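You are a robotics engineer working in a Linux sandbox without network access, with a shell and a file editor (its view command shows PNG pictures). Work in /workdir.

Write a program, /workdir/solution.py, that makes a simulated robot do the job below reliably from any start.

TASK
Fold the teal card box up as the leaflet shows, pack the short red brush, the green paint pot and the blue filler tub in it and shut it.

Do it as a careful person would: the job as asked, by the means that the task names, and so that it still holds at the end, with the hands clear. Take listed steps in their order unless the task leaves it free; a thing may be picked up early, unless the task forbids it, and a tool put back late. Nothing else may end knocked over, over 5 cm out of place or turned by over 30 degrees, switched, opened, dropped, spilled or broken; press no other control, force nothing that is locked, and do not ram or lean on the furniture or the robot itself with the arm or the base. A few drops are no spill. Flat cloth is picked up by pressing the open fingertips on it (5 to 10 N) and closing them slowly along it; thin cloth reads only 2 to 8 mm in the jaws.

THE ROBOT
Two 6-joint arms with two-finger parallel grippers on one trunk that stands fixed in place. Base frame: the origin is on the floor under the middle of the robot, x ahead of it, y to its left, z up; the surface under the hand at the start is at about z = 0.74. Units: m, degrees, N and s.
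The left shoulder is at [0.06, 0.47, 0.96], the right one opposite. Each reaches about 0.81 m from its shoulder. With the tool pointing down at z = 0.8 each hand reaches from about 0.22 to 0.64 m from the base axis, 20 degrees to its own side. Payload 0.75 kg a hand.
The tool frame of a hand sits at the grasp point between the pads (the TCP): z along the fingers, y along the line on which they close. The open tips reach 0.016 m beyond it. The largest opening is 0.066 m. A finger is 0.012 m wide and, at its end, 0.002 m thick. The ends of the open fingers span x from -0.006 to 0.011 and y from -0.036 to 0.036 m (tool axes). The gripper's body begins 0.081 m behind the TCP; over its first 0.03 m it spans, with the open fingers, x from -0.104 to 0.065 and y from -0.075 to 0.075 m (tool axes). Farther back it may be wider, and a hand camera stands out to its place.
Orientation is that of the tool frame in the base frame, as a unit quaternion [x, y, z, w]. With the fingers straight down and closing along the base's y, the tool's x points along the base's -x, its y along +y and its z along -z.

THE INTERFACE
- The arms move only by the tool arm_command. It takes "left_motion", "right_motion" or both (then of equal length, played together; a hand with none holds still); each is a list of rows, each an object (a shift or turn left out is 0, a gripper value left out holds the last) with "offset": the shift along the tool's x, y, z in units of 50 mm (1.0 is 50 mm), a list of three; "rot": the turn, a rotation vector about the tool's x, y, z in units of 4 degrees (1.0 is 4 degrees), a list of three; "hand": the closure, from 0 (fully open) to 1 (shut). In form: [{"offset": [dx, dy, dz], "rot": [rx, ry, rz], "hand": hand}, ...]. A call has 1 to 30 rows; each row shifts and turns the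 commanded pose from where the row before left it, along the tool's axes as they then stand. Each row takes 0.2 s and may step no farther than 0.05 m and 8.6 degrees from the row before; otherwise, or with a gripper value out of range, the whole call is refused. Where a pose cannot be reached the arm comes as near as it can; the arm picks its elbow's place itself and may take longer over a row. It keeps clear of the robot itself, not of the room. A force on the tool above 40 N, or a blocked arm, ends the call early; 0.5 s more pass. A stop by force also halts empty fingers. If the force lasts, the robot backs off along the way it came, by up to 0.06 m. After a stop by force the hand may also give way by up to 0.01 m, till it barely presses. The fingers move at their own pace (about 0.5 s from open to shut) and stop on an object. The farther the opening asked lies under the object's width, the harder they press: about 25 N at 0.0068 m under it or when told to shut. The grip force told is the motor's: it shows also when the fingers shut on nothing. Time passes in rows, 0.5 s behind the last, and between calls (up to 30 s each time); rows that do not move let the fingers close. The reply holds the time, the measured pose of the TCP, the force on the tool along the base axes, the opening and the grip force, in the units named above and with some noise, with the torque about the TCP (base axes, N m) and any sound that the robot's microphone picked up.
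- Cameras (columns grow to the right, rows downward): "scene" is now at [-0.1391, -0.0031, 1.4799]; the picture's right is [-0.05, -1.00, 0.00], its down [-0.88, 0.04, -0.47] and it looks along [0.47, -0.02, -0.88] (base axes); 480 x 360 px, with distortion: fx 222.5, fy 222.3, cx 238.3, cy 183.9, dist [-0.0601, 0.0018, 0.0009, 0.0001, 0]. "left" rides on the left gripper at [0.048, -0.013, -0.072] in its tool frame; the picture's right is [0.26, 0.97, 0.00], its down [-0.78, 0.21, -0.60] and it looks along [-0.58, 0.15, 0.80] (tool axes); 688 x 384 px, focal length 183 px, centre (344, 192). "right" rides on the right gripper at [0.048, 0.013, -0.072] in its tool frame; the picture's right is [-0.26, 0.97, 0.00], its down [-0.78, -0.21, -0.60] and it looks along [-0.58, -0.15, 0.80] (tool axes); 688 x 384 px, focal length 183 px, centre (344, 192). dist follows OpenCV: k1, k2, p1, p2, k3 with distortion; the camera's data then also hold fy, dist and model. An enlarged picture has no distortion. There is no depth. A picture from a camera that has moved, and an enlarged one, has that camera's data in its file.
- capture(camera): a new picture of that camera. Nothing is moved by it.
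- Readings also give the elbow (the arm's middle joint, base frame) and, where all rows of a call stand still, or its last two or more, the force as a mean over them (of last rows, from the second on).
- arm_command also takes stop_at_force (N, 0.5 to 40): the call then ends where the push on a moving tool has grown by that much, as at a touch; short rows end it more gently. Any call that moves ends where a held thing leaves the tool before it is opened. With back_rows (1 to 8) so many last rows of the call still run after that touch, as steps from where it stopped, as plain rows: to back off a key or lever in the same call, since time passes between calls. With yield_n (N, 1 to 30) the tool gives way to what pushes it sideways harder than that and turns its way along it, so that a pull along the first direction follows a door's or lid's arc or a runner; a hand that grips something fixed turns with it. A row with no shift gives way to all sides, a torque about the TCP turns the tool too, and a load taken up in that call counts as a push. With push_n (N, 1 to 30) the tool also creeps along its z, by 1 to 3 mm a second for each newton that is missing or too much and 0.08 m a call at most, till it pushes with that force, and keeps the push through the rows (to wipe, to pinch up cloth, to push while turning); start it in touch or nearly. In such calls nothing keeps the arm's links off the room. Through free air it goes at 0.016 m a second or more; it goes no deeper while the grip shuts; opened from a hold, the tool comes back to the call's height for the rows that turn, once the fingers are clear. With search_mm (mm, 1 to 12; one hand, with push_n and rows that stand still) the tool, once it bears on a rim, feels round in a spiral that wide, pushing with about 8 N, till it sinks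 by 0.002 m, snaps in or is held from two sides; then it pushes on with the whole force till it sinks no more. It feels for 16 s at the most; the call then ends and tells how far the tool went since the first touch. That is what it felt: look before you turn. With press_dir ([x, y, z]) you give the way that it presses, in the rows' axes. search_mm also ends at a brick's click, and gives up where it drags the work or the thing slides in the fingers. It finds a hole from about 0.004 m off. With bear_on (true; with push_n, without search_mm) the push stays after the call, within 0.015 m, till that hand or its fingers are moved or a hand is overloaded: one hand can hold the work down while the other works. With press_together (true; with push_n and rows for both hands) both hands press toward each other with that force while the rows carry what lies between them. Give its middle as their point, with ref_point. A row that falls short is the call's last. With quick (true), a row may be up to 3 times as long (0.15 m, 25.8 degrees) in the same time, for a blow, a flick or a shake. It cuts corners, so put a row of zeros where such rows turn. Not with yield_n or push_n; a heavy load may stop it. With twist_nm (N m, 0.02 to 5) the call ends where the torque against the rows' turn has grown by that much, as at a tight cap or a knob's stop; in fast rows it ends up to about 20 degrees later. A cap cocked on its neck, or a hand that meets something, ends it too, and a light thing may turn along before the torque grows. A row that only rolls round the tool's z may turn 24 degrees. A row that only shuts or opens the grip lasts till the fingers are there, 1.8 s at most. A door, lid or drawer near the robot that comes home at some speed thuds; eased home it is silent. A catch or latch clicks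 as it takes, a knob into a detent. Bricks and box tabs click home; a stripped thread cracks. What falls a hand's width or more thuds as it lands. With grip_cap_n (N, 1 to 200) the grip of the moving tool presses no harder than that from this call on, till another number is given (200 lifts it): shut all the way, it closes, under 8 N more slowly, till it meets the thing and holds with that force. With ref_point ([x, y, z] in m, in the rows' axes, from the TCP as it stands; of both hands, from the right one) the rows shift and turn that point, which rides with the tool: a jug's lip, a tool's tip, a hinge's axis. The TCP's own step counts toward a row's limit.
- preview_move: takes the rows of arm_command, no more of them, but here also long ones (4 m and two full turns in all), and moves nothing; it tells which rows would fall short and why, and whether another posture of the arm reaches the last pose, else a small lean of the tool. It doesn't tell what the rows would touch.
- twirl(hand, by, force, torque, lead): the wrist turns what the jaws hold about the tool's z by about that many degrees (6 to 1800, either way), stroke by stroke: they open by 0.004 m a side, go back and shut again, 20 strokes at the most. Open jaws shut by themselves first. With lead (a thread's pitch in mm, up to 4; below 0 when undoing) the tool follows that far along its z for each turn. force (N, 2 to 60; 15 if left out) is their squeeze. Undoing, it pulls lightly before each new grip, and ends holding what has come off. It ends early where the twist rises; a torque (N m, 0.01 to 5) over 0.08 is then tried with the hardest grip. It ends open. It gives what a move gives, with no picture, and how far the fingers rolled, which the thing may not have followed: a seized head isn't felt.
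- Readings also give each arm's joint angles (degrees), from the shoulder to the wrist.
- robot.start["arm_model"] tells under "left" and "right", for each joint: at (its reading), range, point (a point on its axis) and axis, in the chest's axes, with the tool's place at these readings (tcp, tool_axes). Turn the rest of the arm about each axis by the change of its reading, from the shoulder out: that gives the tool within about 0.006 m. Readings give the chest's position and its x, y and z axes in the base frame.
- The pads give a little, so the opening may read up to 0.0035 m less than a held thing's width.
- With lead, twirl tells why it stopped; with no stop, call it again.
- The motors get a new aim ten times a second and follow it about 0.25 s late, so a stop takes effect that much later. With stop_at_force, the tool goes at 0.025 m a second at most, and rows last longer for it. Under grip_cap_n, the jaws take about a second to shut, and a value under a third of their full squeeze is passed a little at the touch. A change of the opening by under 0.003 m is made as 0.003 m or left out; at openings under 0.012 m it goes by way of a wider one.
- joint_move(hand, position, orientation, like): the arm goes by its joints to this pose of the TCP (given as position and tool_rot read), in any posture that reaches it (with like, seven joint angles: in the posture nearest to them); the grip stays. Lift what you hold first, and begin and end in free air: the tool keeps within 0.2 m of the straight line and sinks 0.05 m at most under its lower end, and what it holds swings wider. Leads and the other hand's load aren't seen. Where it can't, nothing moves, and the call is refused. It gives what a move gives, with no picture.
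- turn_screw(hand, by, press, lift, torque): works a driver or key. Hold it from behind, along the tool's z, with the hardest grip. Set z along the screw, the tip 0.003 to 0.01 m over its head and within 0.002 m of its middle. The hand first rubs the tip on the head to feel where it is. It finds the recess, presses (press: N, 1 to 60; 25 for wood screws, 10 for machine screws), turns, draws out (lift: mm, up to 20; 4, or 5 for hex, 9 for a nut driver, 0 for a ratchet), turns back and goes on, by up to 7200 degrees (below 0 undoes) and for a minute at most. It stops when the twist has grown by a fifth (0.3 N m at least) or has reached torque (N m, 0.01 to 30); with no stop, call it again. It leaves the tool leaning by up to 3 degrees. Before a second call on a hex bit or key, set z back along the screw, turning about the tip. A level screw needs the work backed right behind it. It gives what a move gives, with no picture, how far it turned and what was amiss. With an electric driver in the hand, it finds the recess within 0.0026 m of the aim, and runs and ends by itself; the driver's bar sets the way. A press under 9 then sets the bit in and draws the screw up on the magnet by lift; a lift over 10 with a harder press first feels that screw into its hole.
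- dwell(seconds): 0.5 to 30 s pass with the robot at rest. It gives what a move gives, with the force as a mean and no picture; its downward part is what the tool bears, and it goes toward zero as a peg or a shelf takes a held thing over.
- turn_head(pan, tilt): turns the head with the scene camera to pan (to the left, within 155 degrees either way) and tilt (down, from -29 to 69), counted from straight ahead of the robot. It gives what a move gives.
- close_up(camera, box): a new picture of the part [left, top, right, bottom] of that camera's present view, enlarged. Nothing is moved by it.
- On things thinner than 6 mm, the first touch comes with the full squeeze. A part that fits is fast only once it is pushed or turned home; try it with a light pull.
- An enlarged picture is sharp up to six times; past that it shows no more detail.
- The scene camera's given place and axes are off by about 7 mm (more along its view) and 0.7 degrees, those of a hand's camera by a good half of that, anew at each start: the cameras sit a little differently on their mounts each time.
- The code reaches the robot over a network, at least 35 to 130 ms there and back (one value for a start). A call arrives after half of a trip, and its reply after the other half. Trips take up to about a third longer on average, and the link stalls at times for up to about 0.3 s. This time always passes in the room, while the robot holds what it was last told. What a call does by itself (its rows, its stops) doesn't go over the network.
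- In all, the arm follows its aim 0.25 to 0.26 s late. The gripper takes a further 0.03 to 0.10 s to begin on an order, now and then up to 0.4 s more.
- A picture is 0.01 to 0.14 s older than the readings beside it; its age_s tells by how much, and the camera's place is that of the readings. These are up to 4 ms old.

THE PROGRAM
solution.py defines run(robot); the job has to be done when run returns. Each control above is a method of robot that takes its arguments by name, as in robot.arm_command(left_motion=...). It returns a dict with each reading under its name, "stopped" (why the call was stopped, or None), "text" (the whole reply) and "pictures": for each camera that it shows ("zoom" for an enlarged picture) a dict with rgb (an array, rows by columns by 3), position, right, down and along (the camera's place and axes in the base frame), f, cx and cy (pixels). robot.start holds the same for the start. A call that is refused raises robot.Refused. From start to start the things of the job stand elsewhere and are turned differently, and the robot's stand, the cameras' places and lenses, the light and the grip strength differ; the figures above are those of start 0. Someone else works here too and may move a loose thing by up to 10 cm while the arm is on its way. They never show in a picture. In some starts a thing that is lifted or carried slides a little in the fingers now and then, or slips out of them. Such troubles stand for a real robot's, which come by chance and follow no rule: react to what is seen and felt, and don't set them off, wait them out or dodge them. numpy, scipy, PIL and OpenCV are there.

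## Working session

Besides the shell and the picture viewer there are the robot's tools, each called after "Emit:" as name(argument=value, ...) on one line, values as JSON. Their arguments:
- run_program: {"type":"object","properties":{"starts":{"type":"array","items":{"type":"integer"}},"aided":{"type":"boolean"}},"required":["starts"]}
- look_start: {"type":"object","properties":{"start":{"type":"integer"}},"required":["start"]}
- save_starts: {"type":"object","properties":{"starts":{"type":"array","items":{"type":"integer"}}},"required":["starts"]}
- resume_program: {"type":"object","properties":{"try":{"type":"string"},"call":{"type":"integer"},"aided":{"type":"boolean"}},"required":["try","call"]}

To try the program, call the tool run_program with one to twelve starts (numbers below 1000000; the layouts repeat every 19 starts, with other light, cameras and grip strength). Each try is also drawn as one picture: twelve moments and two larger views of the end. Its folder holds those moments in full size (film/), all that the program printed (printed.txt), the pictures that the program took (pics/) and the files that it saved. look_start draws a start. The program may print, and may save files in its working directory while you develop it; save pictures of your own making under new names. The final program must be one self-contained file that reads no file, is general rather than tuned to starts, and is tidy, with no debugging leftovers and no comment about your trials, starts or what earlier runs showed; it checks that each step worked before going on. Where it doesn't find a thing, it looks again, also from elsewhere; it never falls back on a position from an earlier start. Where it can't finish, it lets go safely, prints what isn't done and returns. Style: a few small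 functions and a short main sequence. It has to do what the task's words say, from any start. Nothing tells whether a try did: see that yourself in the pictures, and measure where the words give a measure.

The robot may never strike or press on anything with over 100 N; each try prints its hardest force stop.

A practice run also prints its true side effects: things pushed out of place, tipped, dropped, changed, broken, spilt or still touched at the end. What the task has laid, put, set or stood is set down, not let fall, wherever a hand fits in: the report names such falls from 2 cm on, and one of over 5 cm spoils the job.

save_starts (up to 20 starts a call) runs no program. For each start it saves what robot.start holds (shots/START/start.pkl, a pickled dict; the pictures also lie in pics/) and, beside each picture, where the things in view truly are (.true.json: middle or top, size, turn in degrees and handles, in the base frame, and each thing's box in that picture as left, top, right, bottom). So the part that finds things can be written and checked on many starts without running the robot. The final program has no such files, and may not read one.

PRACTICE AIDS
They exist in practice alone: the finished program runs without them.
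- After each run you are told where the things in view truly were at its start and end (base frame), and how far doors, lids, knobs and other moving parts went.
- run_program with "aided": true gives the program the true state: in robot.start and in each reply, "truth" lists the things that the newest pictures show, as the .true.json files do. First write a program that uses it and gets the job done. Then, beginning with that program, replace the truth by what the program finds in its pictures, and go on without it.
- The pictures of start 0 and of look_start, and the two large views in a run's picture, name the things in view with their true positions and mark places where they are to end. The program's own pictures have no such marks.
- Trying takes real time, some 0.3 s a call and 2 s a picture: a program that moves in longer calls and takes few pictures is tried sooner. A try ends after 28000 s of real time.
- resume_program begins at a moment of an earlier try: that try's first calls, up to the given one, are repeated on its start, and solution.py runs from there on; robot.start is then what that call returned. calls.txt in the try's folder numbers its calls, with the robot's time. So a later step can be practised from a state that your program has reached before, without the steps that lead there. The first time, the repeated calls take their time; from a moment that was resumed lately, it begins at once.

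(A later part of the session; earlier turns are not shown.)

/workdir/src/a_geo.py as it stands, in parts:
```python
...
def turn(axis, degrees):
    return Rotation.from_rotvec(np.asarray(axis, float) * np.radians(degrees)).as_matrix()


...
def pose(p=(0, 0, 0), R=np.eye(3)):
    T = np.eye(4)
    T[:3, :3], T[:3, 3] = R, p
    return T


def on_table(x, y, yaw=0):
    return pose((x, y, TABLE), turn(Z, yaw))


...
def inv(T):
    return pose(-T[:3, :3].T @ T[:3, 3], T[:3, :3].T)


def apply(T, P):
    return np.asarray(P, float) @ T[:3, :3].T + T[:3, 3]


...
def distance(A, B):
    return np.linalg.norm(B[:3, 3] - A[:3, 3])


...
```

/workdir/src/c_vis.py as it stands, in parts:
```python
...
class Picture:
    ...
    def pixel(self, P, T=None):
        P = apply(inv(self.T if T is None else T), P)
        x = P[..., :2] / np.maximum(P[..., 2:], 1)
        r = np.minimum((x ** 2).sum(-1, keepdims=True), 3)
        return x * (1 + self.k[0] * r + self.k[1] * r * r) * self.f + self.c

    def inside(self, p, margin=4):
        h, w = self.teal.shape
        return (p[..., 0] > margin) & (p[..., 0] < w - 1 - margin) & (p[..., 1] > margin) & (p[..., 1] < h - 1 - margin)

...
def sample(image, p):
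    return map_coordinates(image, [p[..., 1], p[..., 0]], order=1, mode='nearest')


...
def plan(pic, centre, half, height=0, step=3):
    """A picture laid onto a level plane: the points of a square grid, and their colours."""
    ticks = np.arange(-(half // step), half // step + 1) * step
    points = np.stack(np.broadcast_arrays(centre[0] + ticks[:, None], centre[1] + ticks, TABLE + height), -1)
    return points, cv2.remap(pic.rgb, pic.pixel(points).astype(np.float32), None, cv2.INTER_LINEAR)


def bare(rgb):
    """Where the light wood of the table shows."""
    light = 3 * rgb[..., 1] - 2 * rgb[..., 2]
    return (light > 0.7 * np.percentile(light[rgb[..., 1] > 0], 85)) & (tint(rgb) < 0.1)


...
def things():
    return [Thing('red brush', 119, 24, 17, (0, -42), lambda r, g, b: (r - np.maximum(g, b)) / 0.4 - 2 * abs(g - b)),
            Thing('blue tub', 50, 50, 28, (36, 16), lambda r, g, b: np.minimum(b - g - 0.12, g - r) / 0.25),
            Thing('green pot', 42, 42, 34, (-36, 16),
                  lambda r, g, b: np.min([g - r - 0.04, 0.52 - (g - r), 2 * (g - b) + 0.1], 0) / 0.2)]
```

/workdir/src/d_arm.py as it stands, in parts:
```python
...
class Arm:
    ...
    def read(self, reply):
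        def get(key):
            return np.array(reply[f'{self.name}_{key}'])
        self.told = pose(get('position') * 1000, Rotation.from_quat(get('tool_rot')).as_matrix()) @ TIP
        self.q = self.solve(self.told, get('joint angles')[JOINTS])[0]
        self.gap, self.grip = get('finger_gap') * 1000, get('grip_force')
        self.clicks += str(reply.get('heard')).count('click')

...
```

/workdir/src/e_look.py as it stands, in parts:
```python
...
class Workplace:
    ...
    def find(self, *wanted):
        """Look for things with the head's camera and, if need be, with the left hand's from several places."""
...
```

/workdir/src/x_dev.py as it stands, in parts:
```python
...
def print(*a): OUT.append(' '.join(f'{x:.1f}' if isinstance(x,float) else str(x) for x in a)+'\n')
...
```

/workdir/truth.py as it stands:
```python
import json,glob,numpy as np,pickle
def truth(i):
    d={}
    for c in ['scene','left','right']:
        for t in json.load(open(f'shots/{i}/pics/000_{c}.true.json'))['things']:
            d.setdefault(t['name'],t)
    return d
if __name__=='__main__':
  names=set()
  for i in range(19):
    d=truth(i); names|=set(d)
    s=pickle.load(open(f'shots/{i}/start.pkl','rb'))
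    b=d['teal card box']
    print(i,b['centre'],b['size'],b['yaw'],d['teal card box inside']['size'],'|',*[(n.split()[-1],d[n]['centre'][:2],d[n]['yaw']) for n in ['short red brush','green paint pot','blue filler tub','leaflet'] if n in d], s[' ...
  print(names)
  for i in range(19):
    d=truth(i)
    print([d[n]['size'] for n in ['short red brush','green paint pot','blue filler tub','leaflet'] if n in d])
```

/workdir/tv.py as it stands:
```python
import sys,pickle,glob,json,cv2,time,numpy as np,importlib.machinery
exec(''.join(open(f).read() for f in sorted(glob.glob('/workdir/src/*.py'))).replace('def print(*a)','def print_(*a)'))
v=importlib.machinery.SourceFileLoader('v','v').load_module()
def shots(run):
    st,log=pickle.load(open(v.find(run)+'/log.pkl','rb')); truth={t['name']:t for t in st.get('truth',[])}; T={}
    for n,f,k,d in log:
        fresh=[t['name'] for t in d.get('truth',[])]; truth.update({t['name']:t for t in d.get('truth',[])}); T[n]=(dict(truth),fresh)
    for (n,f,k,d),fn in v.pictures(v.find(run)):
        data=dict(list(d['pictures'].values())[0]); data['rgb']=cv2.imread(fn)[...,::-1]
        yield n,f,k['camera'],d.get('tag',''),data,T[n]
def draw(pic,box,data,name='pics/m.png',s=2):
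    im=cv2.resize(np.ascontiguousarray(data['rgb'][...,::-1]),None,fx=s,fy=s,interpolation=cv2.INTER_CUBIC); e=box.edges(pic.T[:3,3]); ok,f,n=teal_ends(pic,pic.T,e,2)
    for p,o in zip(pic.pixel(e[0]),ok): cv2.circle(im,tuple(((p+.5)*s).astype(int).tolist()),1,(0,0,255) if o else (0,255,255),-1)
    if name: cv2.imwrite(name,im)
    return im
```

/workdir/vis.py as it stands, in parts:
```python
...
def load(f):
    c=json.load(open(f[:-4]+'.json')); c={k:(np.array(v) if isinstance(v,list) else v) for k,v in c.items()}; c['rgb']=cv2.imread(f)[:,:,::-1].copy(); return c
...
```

```bash
cd /workdir && for r in runs/046*; do stat -c '%y %n' $r $r/out.txt $r/film.png $(ls $r/pics/*.png | head -1) $(ls -t $r/pics/*.png | head -1); done; for r in 046_start0 046_start2; do ./o $r; done; ./o 046_start6 | head -70
```

```text
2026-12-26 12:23:15.336709192 +0000 runs/046_start0
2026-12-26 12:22:44.011831492 +0000 runs/046_start0/out.txt
1970-01-01 00:00:00.000000000 +0000 runs/046_start0/film.png
1970-01-01 00:00:00.000000000 +0000 runs/046_start0/pics/000_left.png
1970-01-01 00:00:00.000000000 +0000 runs/046_start0/pics/000_left.png
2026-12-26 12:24:54.252712807 +0000 runs/046_start2
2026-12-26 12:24:38.172824427 +0000 runs/046_start2/out.txt
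1970-01-01 00:00:00.000000000 +0000 runs/046_start2/film.png
1970-01-01 00:00:00.000000000 +0000 runs/046_start2/pics/000_left.png
1970-01-01 00:00:00.000000000 +0000 runs/046_start2/pics/000_left.png
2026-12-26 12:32:04.944728549 +0000 runs/046_start6
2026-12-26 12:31:37.458352686 +0000 runs/046_start6/out.txt
1970-01-01 00:00:00.000000000 +0000 runs/046_start6/film.png
1970-01-01 00:00:00.000000000 +0000 runs/046_start6/pics/000_left.png
1970-01-01 00:00:00.000000000 +0000 runs/046_start6/pics/000_left.png
correction [-12.3  -4.7  -4.1  -0.3   0.6  -0.1] edges 237.0 455.0
== 1 locating the hands t 6.1
right mount [-5.5 -0.3  2.4] [  -0.6   -0.     1.     1.2    0.2    0.3   -0.4 -236. ]
right view 190 [ 8.   3.5 -4.4 -1.9  0.6  1.9] [ 0.7  0.2  0.5 -0.2  0.4 -0. ]
right mount [-5.6 -0.3  2.2] [-0.7 -1.1  0.8  0.1 -0.7 -0.2  0.7  1.5]
right view 267 [-5.   1.3  1.5 -0.3  0.  -0.5] [ 0.2  0.7  0.2 -0.1  0.1 -0.1]
right error [ 0.1  0.3 -0.2 -1.9  1.5  0.2  4.8  7.9  0.5 -0.2  0.   0. ]
left mount [ 3.5 -2.2 -8.2] [ 0.6 -0.5 -0.3 -0.1  0.2  0.1 -0.5  0.7]
left view 112 [-15.8   4.2   1.8   0.3  -2.1   4.1] [-8.5 -3.3 -2.4  0.7 -2.4  0.5]
left view 311 [13.3  6.4 -1.4 -1.3  3.5  1.4] [ 3.3  1.  -0.7 -0.3  0.8  0. ]
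left error [-0.4 -0.2  0.2  0.9  0.1  4.6  1.2 11.   2.6 -0.3  0.4  0. ]
== 2 laying the blank ready t 31.7
  == 2 putting the green pot aside t 31.7
hand sees green pot [-1.4  0.3  0. ] yaw 0.0 nod 7.9
[29] . grip box [324.3 -49.8   0.2] [ 0.1  0.1 20.1]  | gap 40.9 err [-0.   0.3 -0.2] F [-1.  0. -2.]
[31] . down box [324.3 -49.8   0.2] [ 0.1  0.2 20.1]  | gap 40.9 err [ 1.2 -0.1  0.8] F [-1. -1. -6.]
[38] . pinned box [324.3 -49.8   0.2] [ 0.1  0.3 20.1]  | gap 50.0 err [-0.4  1.9  0.1] F [-4. -2. -8.]
[41] . pinned box [324.4 -49.8  -0.2] [ 0.1  0.  20.1]  | gap 58.5 err [-1.9 -1.8  0.5] F [-1.  9. -3.]
[43] . hauled box [317.1 -80.8   0.1] [ 0.1 -0.   6.8]  | gap 58.3 err [-4.1  0.3 -1.4] F [ 0.  2. -6.]
[45] . hauled box [322.9 -75.9   0.1] [0.1 0.  1.3]  | gap 58.1 err [ 3.   5.1 -2.1] F [ 1. -4. -8.]
[47] . hauled box [317.  -77.8   0.1] [ 0.1  0.  -1.4]  | gap 57.8 err [ 0.6  4.7 -2.4] F [  2.  -5. -11.]
[49] . hauled box [319.  -76.4   0. ] [ 0.1  0.  -2.9]  | gap 57.8 err [ 1.8  5.5 -2.6] F [ 3. -6. -9.]
right view 260 [-0.7  0.6 -0.2 -0.2 -0.1 -0.1] [-0.5  0.3 -0.1 -0.1 -0.1 -0.1]
right view 132 [-0.2  0.  -0.8  0.   0.2  0.2] [ 0.3 -0.1 -0.2 -0.   0.1  0.1]
right view 205 [-1.5  0.3  0.7  0.  -0.3 -0. ] [-1.1  0.2  0.5 -0.1 -0.2 -0.1]
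right view 269 [ 0.4 -0.5  1.4  0.1  0.3  0.2] [ 0.4 -0.3  0.5 -0.   0.2  0.1]
right error [-0.3  0.3 -0.3 -1.4  1.9 -0.5  3.2  9.  -0.7 -0.3 -0.1  0. ]
left view 323 [ 3.9  1.1 -1.9 -0.2  1.   0.1] [ 1.2 -0.  -0.6  0.   0.2  0.1]
left view 152 [-0.4 -1.4  1.4  0.6  0.5 -0.3] [ 0.3 -0.7  0.3  0.5  0.1 -0. ]
left view 199 [-0.1 -2.2  1.4  0.3  0.2 -0.3] [ 0.1 -1.6  0.6  0.4  0.1 -0.1]
left view 286 [ 0.9 -0.  -0.1  0.7  0.1  0.1] [ 0.6 -0.2  0.3  0.2  0.2 -0. ]
left error [ 0.  -0.7  0.8  3.1  0.5  3.8 15.3 13.3  1.1 -0.1 -0.2  0. ]
end t 122.4 calls 80
correction [ 8.  -1.  -7.3 -0.1 -0.6  0. ] edges 228.0 341.0
== 1 locating the hands t 5.7
right mount [-3.2 -2.2  2.1] [  -0.5   -0.5    0.5    0.8   -2.3    1.5   77.4 -179.7]
right view 179 [-1.2 -9.  -1.7  0.7  0.9 -3.7] [-0.1 -0.  -0.1  0.  -0.1 -0. ]
right mount [-3.4 -2.3  2.2] [-0.5 -1.6  0.6  0.4 -0.2  0.   0.2  0.5]
right view 266 [-2.6  3.8  3.5 -0.1 -0.8 -0.2] [-0.2  0.4  0.3 -0.  -0.3  0. ]
right error [ 0.3  0.1  0.1  0.2 -1.4  3.8 -7.3 -6.   2.8  0.2  0.1  0. ]
left mount [-0.9 -3.1 -1.3] [ 0.1  1.1 -0.5  2.6  0.4 -2.5  0.  -2.2]
left view 227 [ 2.4  6.  -0.2  0.3  3.9  1.8] [ 0.1 -0.   0.1 -0.   0.1  0. ]
left view 314 [ 1.   1.9 -0.3  0.1  0.2  0.1] [ 0.8  0.8 -0.1  0.   0.2 -0. ]
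left error [-0.9 -0.3 -0.1  2.9  2.6  0.5  3.8 -0.4 -2.3 -0.2  0.1  0. ]
== 2 laying the blank ready t 30.9
  == 2 putting the blue tub aside t 30.9
hand sees blue tub [ 0.4 -0.3  0. ] yaw 0.0 nod 15.8
[29] . grip box [ 371.2 -212.8   -0.4] [0.  0.  3.9]  | gap 48.5 err [-0.6 -0.5 -1.6] F [-4.  5.  3.]
[31] . down box [ 371.1 -212.9   -0.4] [-0. -0.  4.]  | gap 48.5 err [-0.1  3.3 -1.2] F [-6.  2.  6.]
  == 2 putting the red brush aside t 47.5
hand sees red brush [ 0.9 -0.5 -0.6] yaw -12.5 nod 0.0
[38] . grip box [ 371.2 -212.8   -0.4] [-0.  -0.   3.9]  | gap 22.8 err [-1.6 -2.2  0.1] F [-0.  2.  2.]
[40] . down box [ 371.1 -212.8   -0.4] [0.  0.  3.9]  | gap 22.8 err [2.1 3.4 0.1] F [-3. -1.  2.]
  == 2 putting the green pot aside t 64.7
hand sees green pot [ 3.  -1.6  0. ] yaw -40.0 nod 20.0
[47] . grip box [ 371.1 -212.8   -0.4] [0.  0.  3.9]  | gap 40.5 err [ 0.4  0.9 -0.2] F [-9. 11. 12.]
[49] . down box [ 371.1 -212.8   -0.4] [0.  0.  3.9]  | gap 40.3 err [-0.1 -0.   1.2] F [ 1. -0.  1.]
[52] find err red brush [-56.5   2.6]
[56] . pinned box [ 371.4 -212.7    0.2] [0.2 0.2 4. ]  | gap 50.2 err [-0.4 -2.4  1. ] F [ -1.   1. -14.]
[58] look err [-0.3  0.   0. ] moved [12.2 -5.2 -0.4]
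[58] . hauled box [ 330.6 -130.4    0.3] [0.1 0.  3.6]  | gap 50.2 err [-2.6  2.   1.3] F [-2. -3. -9.]
[61] . pinned box [ 330.5 -130.8   -0.2] [-0.  -0.1  3.6]  | gap 56.6 err [-5.3 -3.   1.5] F [  1.   1. -12.]
STOPPED 62 stopped in row 7 (right hand): the force on the tool passed its limit at 40 N (the readings are from after the stop); the commanded pose is now the measured one
TEXT 62 stopped in row 7 (right hand): the force on the tool passed its limit at 40 N (the readings are from after the stop); the commanded pose is now the measured one
laying the blank ready: a move fell short: stopped in row 7 (right hand): the force on the tool passed its limit at 40 N (the readings are from after the stop); the commanded pose is now the
[67] find err red brush [-56.    2.8]
[72] . pinned box [332.1 -85.3   0.3] [ 0.1  0.  -0.6]  | gap 50.0 err [-0.7  1.2  1.4] F [-2. -2. -8.]
[75] . pinned box [332.1 -85.3   0.1] [ 0.1 -0.  -0.6]  | gap 59.3 err [-4.7 -4.8  1.3] F [-2.  7. -8.]
[77] . hauled box [326.9 -66.1   0.1] [ 0.1 -0.  -4. ]  | gap 59.1 err [-4.8  0.6  1.2] F [ 1.  0. -8.]
right view 284 [ 0.7  1.2 -1.4 -0.2 -0.2  0. ] [-0.1  0.4 -0.3  0.  -0.1  0. ]
right view 140 [ 0.6 -0.7 -0.3 -0.4 -0.3 -0.1] [ 0.2 -0.  -0.3 -0.1 -0.   0. ]
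right view 209 [-1.2 -0.6  0.5 -0.4 -0.5 -0.2] [-1.  -0.4  0.6 -0.4 -0.4 -0.2]
right view 298 [ 0.8 -0.1  1.  -0.1  0.4  0. ] [ 0.5 -0.2  0.4 -0.1  0.3  0. ]
right error [-0.2  0.4 -0.1  0.3 -1.1  3.4 -8.6 -3.9  3.2  0.1 -0.2  0. ]
left view 291 [ 0.9  0.8  0.3  0.1  0.3 -0.2] [ 0.7  0.1  0.   0.1  0.3 -0.1]
left view 144 [ 0.4 -1.3 -0.2  0.   0.2  0.4] [ 0.9 -0.9 -0.1  0.1  0.2  0.4]
left view 176 [ 0.4 -1.2  0.7 -0.  -0.5  0.3] [-0.  -1.1  0.4 -0.  -0.4  0.1]
left view 273 [ 0.1 -0.2  0.7 -0.2  0.3  0.2] [ 0.2  0.1  0.3 -0.   0.2  0.1]
left error [-1.  -0.3  0.3  3.2  1.9  0.4  3.7 -0.3  1.   0.  -0.   0. ]
end t 175.8 calls 107
correction [  0.7 -11.9  -2.8  -0.8  -0.1  -0.1] edges 258.0 353.0
== 1 locating the hands t 6.0
right mount [4.5 1.3 0. ] [  -0.5   -0.7    0.5    0.7   -2.     3.7   17.7 -189.3]
right view 155 [ 6.3  6.5 -1.  -0.6 -0.8  1.9] [ 0.2  0.1  0.1 -0.   0.1 -0. ]
right mount [4.  1.  0.3] [-0.8 -3.9  0.3 -1.3 -0.3  1.   0.7  2. ]
right view 259 [ 3.9  0.4  1.4 -0.6 -0.2 -0.2] [-0.8  0.7  0.3 -0.2 -0.3  0. ]
right error [ 0.3  0.2 -0.7 -1.6  0.1 -0.2  8.5  4.8 -1.  -0.2  0.1  0. ]
left mount [-5.1  2.2  2. ] [  -0.6   -1.2   35.4 -238.     0.3    4.5   -1.6    5.7]
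left view 196 [13.2  2.7 -6.3  2.9 -5.5 -3.7] [-0.3 -0.  -0.   0.  -0.1  0. ]
left mount [-5.1  2.2  1.4] [ 1.5 -2.5 -0.5 -1.1  0.2  2.  -1.1  3.4]
left view 301 [-5.1  0.2  1.1 -1.  -0.4 -0.2] [ 0.   0.7  0.4 -0.7 -0.3 -0.1]
left error [ 0.4 -0.1 -0.1 -5.2  0.2 -2.4 -0.3 -3.  -7.  -0.1 -0.2  0. ]
== 2 laying the blank ready t 33.1
  == 2 putting the green pot aside t 33.1
hand sees green pot [-4.1 -1.6  0. ] yaw 0.0 nod 0.0
[30] . grip box [ 381.3 -208.8   -0.4] [0. 0. 8.]  | gap 40.2 err [-0.1 -0.9 -0.5] F [-1.  3.  3.]
[32] . down box [ 381.2 -208.9   -0.4] [0. 0. 8.]  | gap 40.2 err [ 1.  -0.3  0.2] F [ 0.  1. -2.]
  == 2 putting the red brush aside t 48.0
hand sees red brush [49.2 36.6 15.7] yaw -32.0 nod 10.5
hand sees red brush [-46.6  21.5 178.5] yaw -16.3 nod 20.0
hand sees red brush [  53.1  -17.4 -179.1] yaw -17.9 nod 11.0
hand sees red brush [-50.4  16.7 179.2] yaw -17.0 nod 20.0
putting the red brush aside: the red brush does not stay put
hand sees red brush [-53.2  17.9 178.4] yaw -16.5 nod 20.0
hand sees red brush [  51.3  -17.  -179. ] yaw -18.1 nod 11.3
hand sees red brush [-50.7  16.5 178.9] yaw -17.1 nod 20.0
hand sees red brush [  50.8  -17.1 -178.9] yaw -18.2 nod 11.4
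putting the red brush aside: the red brush does not stay put
hand sees red brush [-52.6  16.9 178.6] yaw -16.5 nod 20.0
hand sees red brush [  50.6  -16.2 -179.2] yaw -18.0 nod 11.4
hand sees red brush [-49.8  16.8 178.6] yaw -17.1 nod 20.0
hand sees red brush [  50.5  -17.1 -178.7] yaw -18.6 nod 11.6
putting the red brush aside: the red brush does not stay put
hand sees red brush [-53.7  17.3 179.2] yaw -16.6 nod 20.0
hand sees red brush [  51.7  -16.7 -179.7] yaw -17.4 nod 11.2
hand sees red brush [-49.1  16.4 178.9] yaw -17.1 nod 20.0
hand sees red brush [  49.2  -16.3 -179. ] yaw -18.2 nod 11.7
putting the red brush aside: the red brush does not stay put
hand sees red brush [-52.1  17.1 178.5] yaw -16.6 nod 20.0
hand sees red brush [  49.9  -16.2 -179.2] yaw -18.0 nod 11.5
hand sees red brush [-49.1  16.  179.1] yaw -17.3 nod 20.0
hand sees red brush [  49.2  -16.2 -179.1] yaw -18.2 nod 11.7
putting the red brush aside: the red brush does not stay put
laying the blank ready: putting the red brush aside
  == 2 putting the red brush aside t 118.7
hand sees red brush [-53.1  17.8 178.7] yaw -16.5 nod 20.0
hand sees red brush [  52.1  -17.4 -179.4] yaw -17.8 nod 11.3
hand sees red brush [-50.3  17.  179.3] yaw -17.3 nod 20.0
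hand sees red brush [  49.4  -16.6 -179.5] yaw -18.0 nod 11.7
putting the red brush aside: the red brush does not stay put
hand sees red brush [-53.3  17.4 178.8] yaw -16.6 nod 20.0
hand sees red brush [  51.2  -16.5 -179.6] yaw -17.8 nod 11.3
hand sees red brush [-49.   16.1 179.2] yaw -17.4 nod 20.0
hand sees red brush [  49.3  -16.3 -179. ] yaw -18.2 nod 11.7
putting the red brush aside: the red brush does not stay put
hand sees red brush [-52.2  16.9 179.2] yaw -16.6 nod 20.0
hand sees red brush [  50.6  -16.  -179.7] yaw -17.4 nod 11.5
hand sees red brush [-49.2  16.  179.1] yaw -17.1 nod 20.0
hand sees red brush [  49.1  -16.2 -179.1] yaw -18.0 nod 11.8
putting the red brush aside: the red brush does not stay put
hand sees red brush [-51.3  16.9 178.2] yaw -16.5 nod 20.0
hand sees red brush [  49.7  -16.1 -179. ] yaw -18.3 nod 11.7
hand sees red brush [-49.1  16.1 179.1] yaw -17.2 nod 20.0
hand sees red brush [  49.1  -16.5 -179.3] yaw -18.1 nod 11.8
putting the red brush aside: the red brush does not stay put
hand sees red brush [-52.3  17.2 178.9] yaw -16.5 nod 20.0
hand sees red brush [ 50.  -16.4 180. ] yaw -17.6 nod 11.5
hand sees red brush [ -48.5   15.8 -179.8] yaw -17.6 nod 20.0
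hand sees red brush [  49.4  -16.  -179.6] yaw -17.5 nod 11.8
putting the red brush aside: the red brush does not stay put
```

```bash
cd /workdir && python3 - <<'E'
import pickle,numpy as np
st,log=pickle.load(open('runs/046_start2/log.pkl','rb'))
for n,f,k,d in log:
    if 55<=n<=63 or 72<=n<=77: print(n,f,[ (a,len(v)) for a,v in k.items() if 'motion' in a],d['time_s'],[d.get(x) for x in ('left_position','left_contact_force','right_position','right_contact_force','right_joint angles')])
E
./v 046_start6 3 0.6 37 38 39 40 41 42 43 44 45; grep -n "" runs/046_start6/calls.txt | sed -n 33,46p | cut -c1-100
```

```text
runs/046_start6 6
33:33 45.6 s arm_command
34:34 48.0 s arm_command
35:35 48.3 s close_up
36:36 52.2 s arm_command
37:37 52.4 s capture
38:38 54.4 s arm_command
39:39 54.6 s capture
40:40 56.4 s arm_command
41:41 56.7 s capture
42:42 58.6 s arm_command
43:43 58.7 s capture
44:44 62.8 s arm_command
45:45 63.1 s close_up
46:46 66.8 s arm_commandTraceback (most recent call last):
  File "<stdin>", line 4, in <module>
KeyError: 'time_s'
```

View /workdir/pics/m.png

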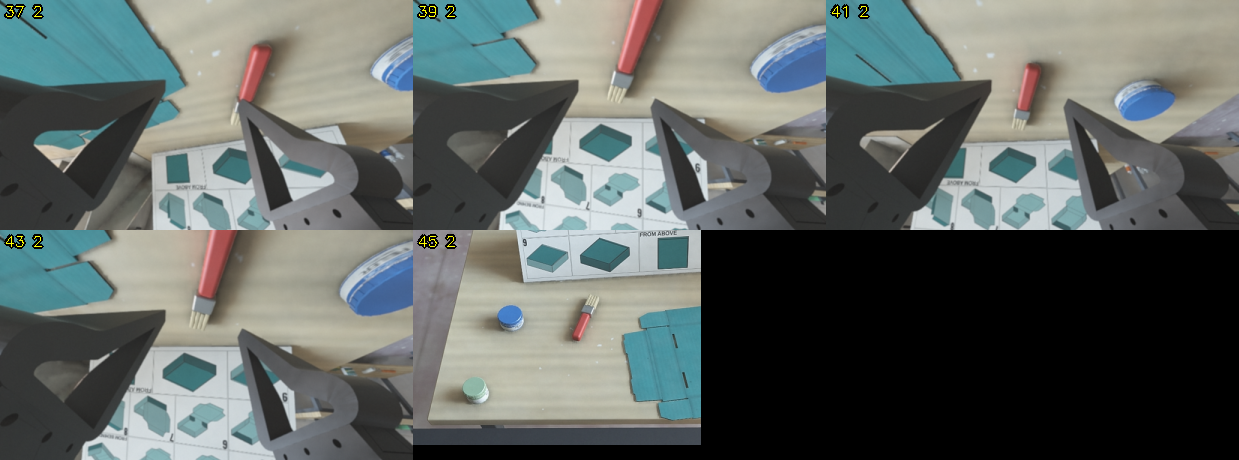

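```bash
cd /workdir && python3 - <<'E'
import pickle,numpy as np
st,log=pickle.load(open('runs/046_start2/log.pkl','rb'))
for n,f,k,d in log:
    if (55<=n<=63 or 72<=n<=77) and f=='arm_command': print(n,[ (a,len(v)) for a,v in k.items() if 'motion' in a],[d.get(x) for x in ('left_position','left_contact_force','right_position','right_contact_force','right_joint angles')])
E
./v 046_start2 3 0.9 43 52 60 58 74 77 78
```

```text
56 [('right_motion', 12)] [[0.3075, 0.4239, 0.9489], [1.6, -1.7, -2.9], [0.4116, -0.369, 0.7608], [-2.4, 1.3, 16.5], [9.0, 26.6, 0.0, 118.6, 22.6, 35.7, -103.2]]
57 [('right_motion', 15)] [[0.3078, 0.4238, 0.9492], [1.6, -1.1, -2.8], [0.3565, -0.2776, 0.7605], [4.5, 3.4, 6.7], [26.2, 23.9, 0.0, 124.3, 25.2, 29.3, -89.5]]
59 [('left_motion', 18)] [[0.3172, -0.1166, 0.8133], [-2.7, 6.3, 3.2], [0.3564, -0.2778, 0.7606], [1.2, 2.8, 5.7], [26.3, 23.9, 0.0, 124.2, 24.7, 29.3, -88.9]]
61 [('left_motion', 12)] [[0.3164, -0.1179, 0.7604], [0.6, -2.0, 16.1], [0.3565, -0.2779, 0.7605], [0.6, 1.7, 5.8], [26.3, 23.9, 0.0, 124.2, 24.6, 29.3, -88.9]]
62 [('right_motion', 11), ('left_motion', 11)] [[0.3256, -0.0613, 0.7627], [-5.6, 11.5, 3.9], [0.3437, -0.234, 0.7605], [1.4, 3.7, -0.7], [34.4, 24.6, 0.0, 122.8, 22.7, 26.6, -72.8]]
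63 [('left_motion', 7), ('right_motion', 7)] [[0.3287, -0.0401, 0.7959], [6.6, -10.1, -6.8], [0.344, -0.2489, 0.8045], [5.9, 5.4, -5.2], [32.4, 16.5, 0.0, 123.9, 18.2, 33.7, -70.0]]
72 [('right_motion', 12)] [[0.3049, 0.4224, 0.945], [-1.6, -0.9, 1.0], [0.3601, -0.2413, 0.7604], [-0.9, -1.6, 19.2], [31.4, 26.1, 0.0, 119.6, 22.7, 30.2, -82.0]]
73 [('left_motion', 17)] [[0.3194, -0.0691, 0.8121], [-4.8, 8.4, 3.6], [0.3601, -0.2413, 0.7604], [-1.5, -0.5, 19.3], [31.4, 26.1, 0.0, 119.6, 22.6, 30.2, -81.9]]
75 [('left_motion', 12)] [[0.3199, -0.0724, 0.7599], [2.4, -3.8, 14.1], [0.3602, -0.2413, 0.7603], [-0.3, -2.2, 18.4], [31.4, 26.1, 0.0, 119.5, 22.6, 30.2, -81.9]]
76 [('right_motion', 7), ('left_motion', 7)] [[0.3166, -0.0463, 0.7591], [4.1, -7.9, 5.2], [0.3407, -0.2233, 0.7603], [3.8, 3.6, 6.1], [36.1, 25.2, 0.0, 121.4, 21.4, 27.7, -72.1]]
runs/046_start2 6
```

View /workdir/pics/m.png

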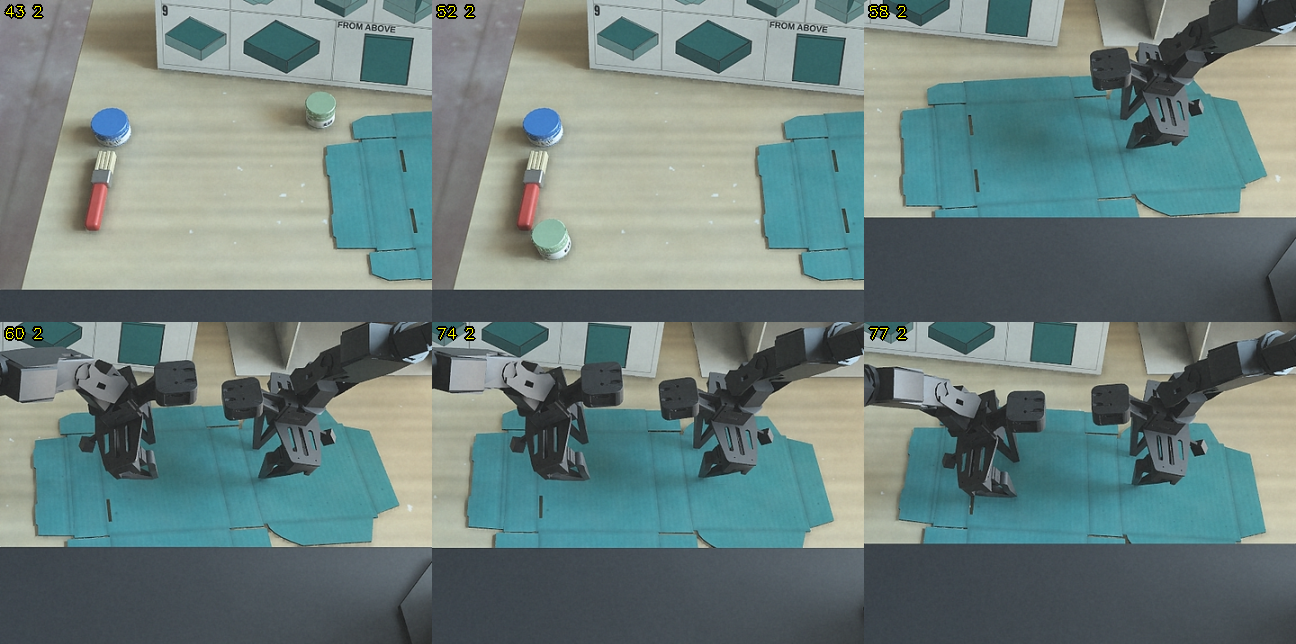

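```bash
cd /workdir && ls runs/046_start0/film | head -20; python3 -c "
import cv2,glob
fs=sorted(glob.glob('runs/046_start0/film/*.png')); print([cv2.imread(f).shape for f in fs][::4])
i=cv2.imread('runs/046_start0/film.png'); print(i.shape); h=i.shape[0]; cv2.imwrite('pics/m.png',i[int(h*.58):])"
```

```text
00_0s.png
01_6s.png
02_14s.png
03_31s.png
04_43s.png
05_51s.png
06_66s.png
07_71s.png
08_87s.png
09_102s.png
10_110s.png
11_122s.png
[(400, 640, 3), (400, 640, 3), (400, 640, 3)]
(1000, 1280, 3)
```

View /workdir/pics/m.png

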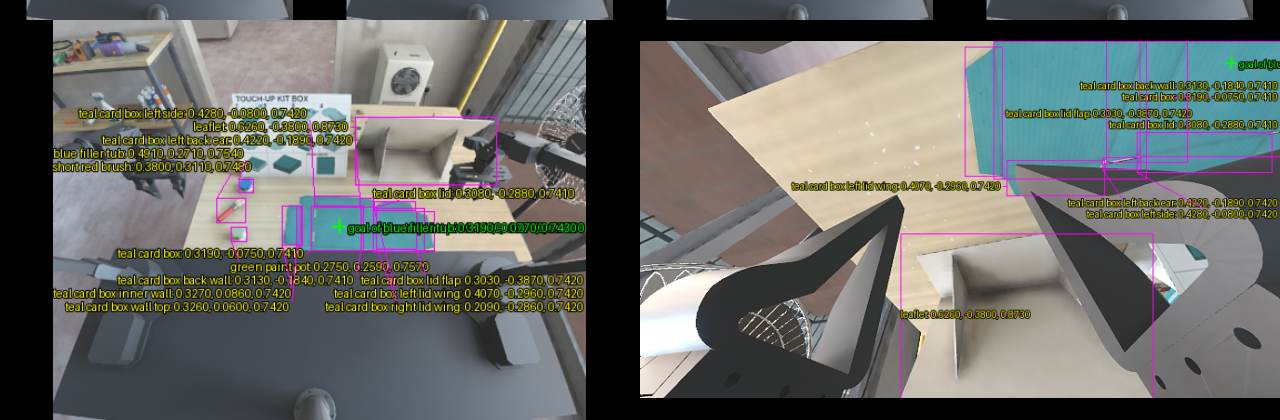

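```bash
cd /workdir && cat > ev6.py <<'E'
exec(open('tv.py').read())
from truth import truth
def strips(pic,T,xs):
    p=pic.pixel(apply(T,[(x,y,12) for x in xs for y in (-4,0,4)])); return np.log(np.stack([sample(pic.rgb[...,c],p) for c in range(3)],-1)+8)
rows=[]
def one(pic,q,tag):
    T=on_table(*np.array(q['centre'][:2])*1000,q['yaw'])
    if not pic.inside(pic.pixel(apply(T,[(-62,0,8),(62,0,8)]))).all(): return
    pts,rgb=plan(pic,T[:2,3],170,12,1.5); tab=np.log(np.median(rgb[bare(rgb)],0)+8)
    prof=strips(pic,T,range(-66,67,3)).reshape(-1,3,3).mean(1)-tab
    rows.append((tag,prof))
for n in range(59):
    st=pickle.load(open(f'shots/{n}/start.pkl','rb')); one(Picture(st['pictures']['scene']),truth(n)['short red brush'],'wide')
for r in '046_start0','046_start2','046_start6':
    for n,f,cam,tag,data,(tr,fresh) in shots(r):
        if 'short red brush' in fresh and (r!='046_start6' or n<70): one(Picture(data),tr['short red brush'],cam+r[-1])
import collections
for tag in sorted({t for t,_ in rows}):
    P=np.array([p for t,p in rows if t==tag]); P=np.array([p if p[:22,0].mean()-p[:22,1].mean()>p[23:,0].mean()-p[23:,1].mean() else p[::-1] for p in P])
    print(tag,len(P))
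    for c in range(3): print(' '.join(f'{x*100:4.0f}' for x in np.median(P,0)[::2,c]))
print(' '.join(f'{x:4d}' for x in range(-66,67,6)))
E
python3 ev6.py
```

```text
left2 2
 -13  -19  -24  -22  -20  -19  -20  -21  -22  -24  -22  -23  -30  -28  -43  -42  -41  -33   -9   -9   -0    3    1
  -6  -18  -56  -64  -72  -72  -71  -73  -74  -76  -75  -77  -82  -55  -43  -39  -40  -33  -10  -10   -0    4    1
  -6  -20  -56  -62  -68  -67  -67  -69  -70  -71  -70  -73  -77  -46  -33  -29  -35  -31  -14  -13   -3    2   -0
left6 9
 -49  -20  -15  -12  -10   -7   -4   -2   -1    2    3   -9  -34  -28  -26   -9    4    4    5    5    4    1   -3
 -93  -85  -81  -78  -75  -71  -68  -64  -61  -58  -57  -59  -30  -21  -19   -8    2    2    3    4    3   -1   -5
 -94  -80  -75  -72  -69  -64  -60  -56  -52  -50  -49  -51  -17   -9   -8   -6   -2   -1   -0    1    0   -4   -8
right0 1
  -6   -8  -10   -9   -8   -7   -6   -6   -5   -7   -6   -5   -4   -4   -2   -1   -2   -4   -2    1   -5  -38  -73
  -6   -8  -10   -9   -8   -7   -6   -6   -5   -7   -7   -5   -4   -4   -2   -1   -2   -3   -2    1   -4  -36  -69
  -6   -8  -10   -9   -8   -7   -6   -6   -6   -7   -7   -6   -5   -5   -3   -1   -2   -3   -1    1   -3  -33  -61
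right2 2
  -2   -1   -2   -0    1   -0   -1   -4  -43  -22  -23  -20   -3  -34  -39  -42  -43  -58  -60  -65  -69  -58  -45
 -51  -51  -53  -50  -51  -54  -56  -54  -62  -20  -20  -18   -4  -32  -38  -40  -40  -56  -57  -60  -56  -43  -31
 -45  -44  -47  -44  -45  -48  -50  -47  -55  -11  -12  -12   -7  -31  -34  -35  -35  -50  -52  -49  -35  -18   -6
scene0 3
 -23  -32    0    4    4    4    6    5    5    4    3    2  -22  -16  -14  -15   -9    7    9    6    5   -0  -12
 -23  -48  -51  -46  -45  -45  -42  -43  -43  -45  -45  -46  -59  -17  -12  -13   -8    7    9    6    5   -0  -12
 -23  -47  -46  -39  -38  -38  -35  -36  -37  -38  -38  -39  -53  -10   -4   -7   -7    5    8    5    3   -1  -13
scene2 6
 -67  -43  -24  -21  -21  -21  -21  -21  -21  -21  -21  -26  -45  -41  -43  -41   -0    3   -0   -1   -4  -20  -33
 -84  -95  -81  -80  -80  -79  -78  -77  -76  -78  -80  -80  -54  -40  -39  -37   -0    2   -1   -1   -4  -20  -33
 -86  -93  -76  -75  -75  -74  -74  -72  -71  -74  -75  -75  -46  -29  -29  -29   -1    0   -3   -3   -6  -19  -32
scene6 6
  -5  -17  -28   -6    2    3    5    4    3    1    1   -1   -4  -16  -18  -11  -12   -5   -0   -0    0    2    1
  -6  -18  -58  -41  -28  -28  -27  -27  -27  -28  -28  -28  -31  -38  -26   -9  -10   -4   -1   -1   -1    2    1
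  -6  -18  -58  -37  -23  -23  -22  -22  -22  -23  -23  -24  -26  -33  -20   -2   -4   -1   -1   -3   -3    0   -0
wide 59
  -6   -7  -11  -11  -11   -8   -7   -6   -6   -6   -9  -16  -22  -26  -29  -26  -19   -8   -3   -1    0   -0   -2
 -10  -19  -36  -49  -56  -56  -55  -54  -54  -53  -53  -51  -46  -37  -35  -26  -18   -8   -3   -1    0   -1   -2
 -11  -18  -35  -48  -51  -51  -51  -49  -49  -48  -49  -45  -40  -32  -27  -24  -15   -8   -4   -3   -1   -2   -3
 -66  -60  -54  -48  -42  -36  -30  -24  -18  -12   -6    0    6   12   18   24   30   36   42   48   54   60   66
```

```bash
cd /workdir && cat > ev6.py <<'E'
exec(open('tv.py').read())
from truth import truth
def score(pic,T,xs,w,mode):
    strips=[pic.pixel(apply(T,[(x,y,11) for x in xs])) for y in (0,-w,w)]
    m,*s=(np.log(np.stack([sample(pic.rgb[...,c],p) for c in range(3)])+8) for p in strips)
    if mode==0: return np.min([abs(m-t).sum(0) for t in s],0).mean()
    if mode==1: return np.min([abs((m[2]-m[0])-(t[2]-t[0])) for t in s],0).mean()*5
    if mode==2: return np.min([abs((m[2]-m[0])-(t[2]-t[0])).mean() for t in s])*5
V=[(range(34,80,3),24,0),(range(38,54,2),19,0),(range(38,54,2),19,1),(range(38,54,2),24,1),(range(38,54,2),22,2)]
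rows={}
def one(pic,q,tag):
    T=on_table(*np.array(q['centre'][:2])*1000,q['yaw'])
    if not pic.inside(pic.pixel(apply(T,[(-85,0,8),(85,0,8)]))).all(): return
    b=things()[0]; F=b.find(pic,T[:2,3],170)
    if F is None: return
    H=F@pose(-30*X); H2=H@pose(R=turn(Z,180))
    if distance(H2@pose(27*X),T)<distance(H@pose(27*X),T): H,H2=H2,H
    rows.setdefault(tag,[]).append([[score(pic,A,*v) for A in (H,H2)] for v in V]+[apply(inv(H),T[:3,3])[:2]])
for n in range(59):
    st=pickle.load(open(f'shots/{n}/start.pkl','rb')); one(Picture(st['pictures']['scene']),truth(n)['short red brush'],'wide')
for r in '046_start0','046_start2','046_start6','043':
    for n,f,cam,tag,data,(tr,fresh) in shots(r):
        if 'short red brush' in fresh and (r!='046_start6' or n<70): one(Picture(data),tr['short red brush'],cam+r[-1]+f[:2])
np.set_printoptions(precision=2)
for t,R in rows.items():
    R=np.array(R); print(t,len(R),'true med',np.median(R[:,:-1,0],0),'min margin',(R[:,:-1,0]-R[:,:-1,1]).min(0),'off',np.median(R[:,-1],0))
E
python3 ev6.py
```

```text
wide 59 true med [0.34 0.43 0.37 0.44 0.42] min margin [-0.18 -0.47 -0.05 -0.03 -0.1 ] off [24.17  2.19]
scene0ca 1 true med [0.39 0.22 0.25 0.32 0.3 ] min margin [0.25 0.07 0.15 0.19 0.19] off [25.21 -8.  ]
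scene0cl 2 true med [0.52 0.27 0.66 0.73 0.71] min margin [ 0.07 -0.38  0.6   0.63  0.57] off [24.96 -8.36]
scene2ca 1 true med [0.18 0.3  0.33 0.43 0.4 ] min margin [-0.07  0.19  0.25  0.36  0.32] off [28.93  3.39]
scene2cl 5 true med [0.31 0.82 0.66 0.68 0.67] min margin [-0.51  0.27  0.46  0.52  0.49] off [31.16  5.73]
scene6ca 1 true med [0.43 0.33 0.52 0.6  0.62] min margin [0.19 0.19 0.37 0.42 0.45] off [ 18.99 -11.35]
scene6cl 5 true med [0.32 0.36 0.89 0.92 0.97] min margin [-0.1  -0.06  0.69  0.77  0.65] off [17.79 -9.89]
left6ca 7 true med [0.32 0.53 1.06 1.06 1.07] min margin [0.12 0.13 0.42 0.6  0.73] off [32.84 -2.15]
```

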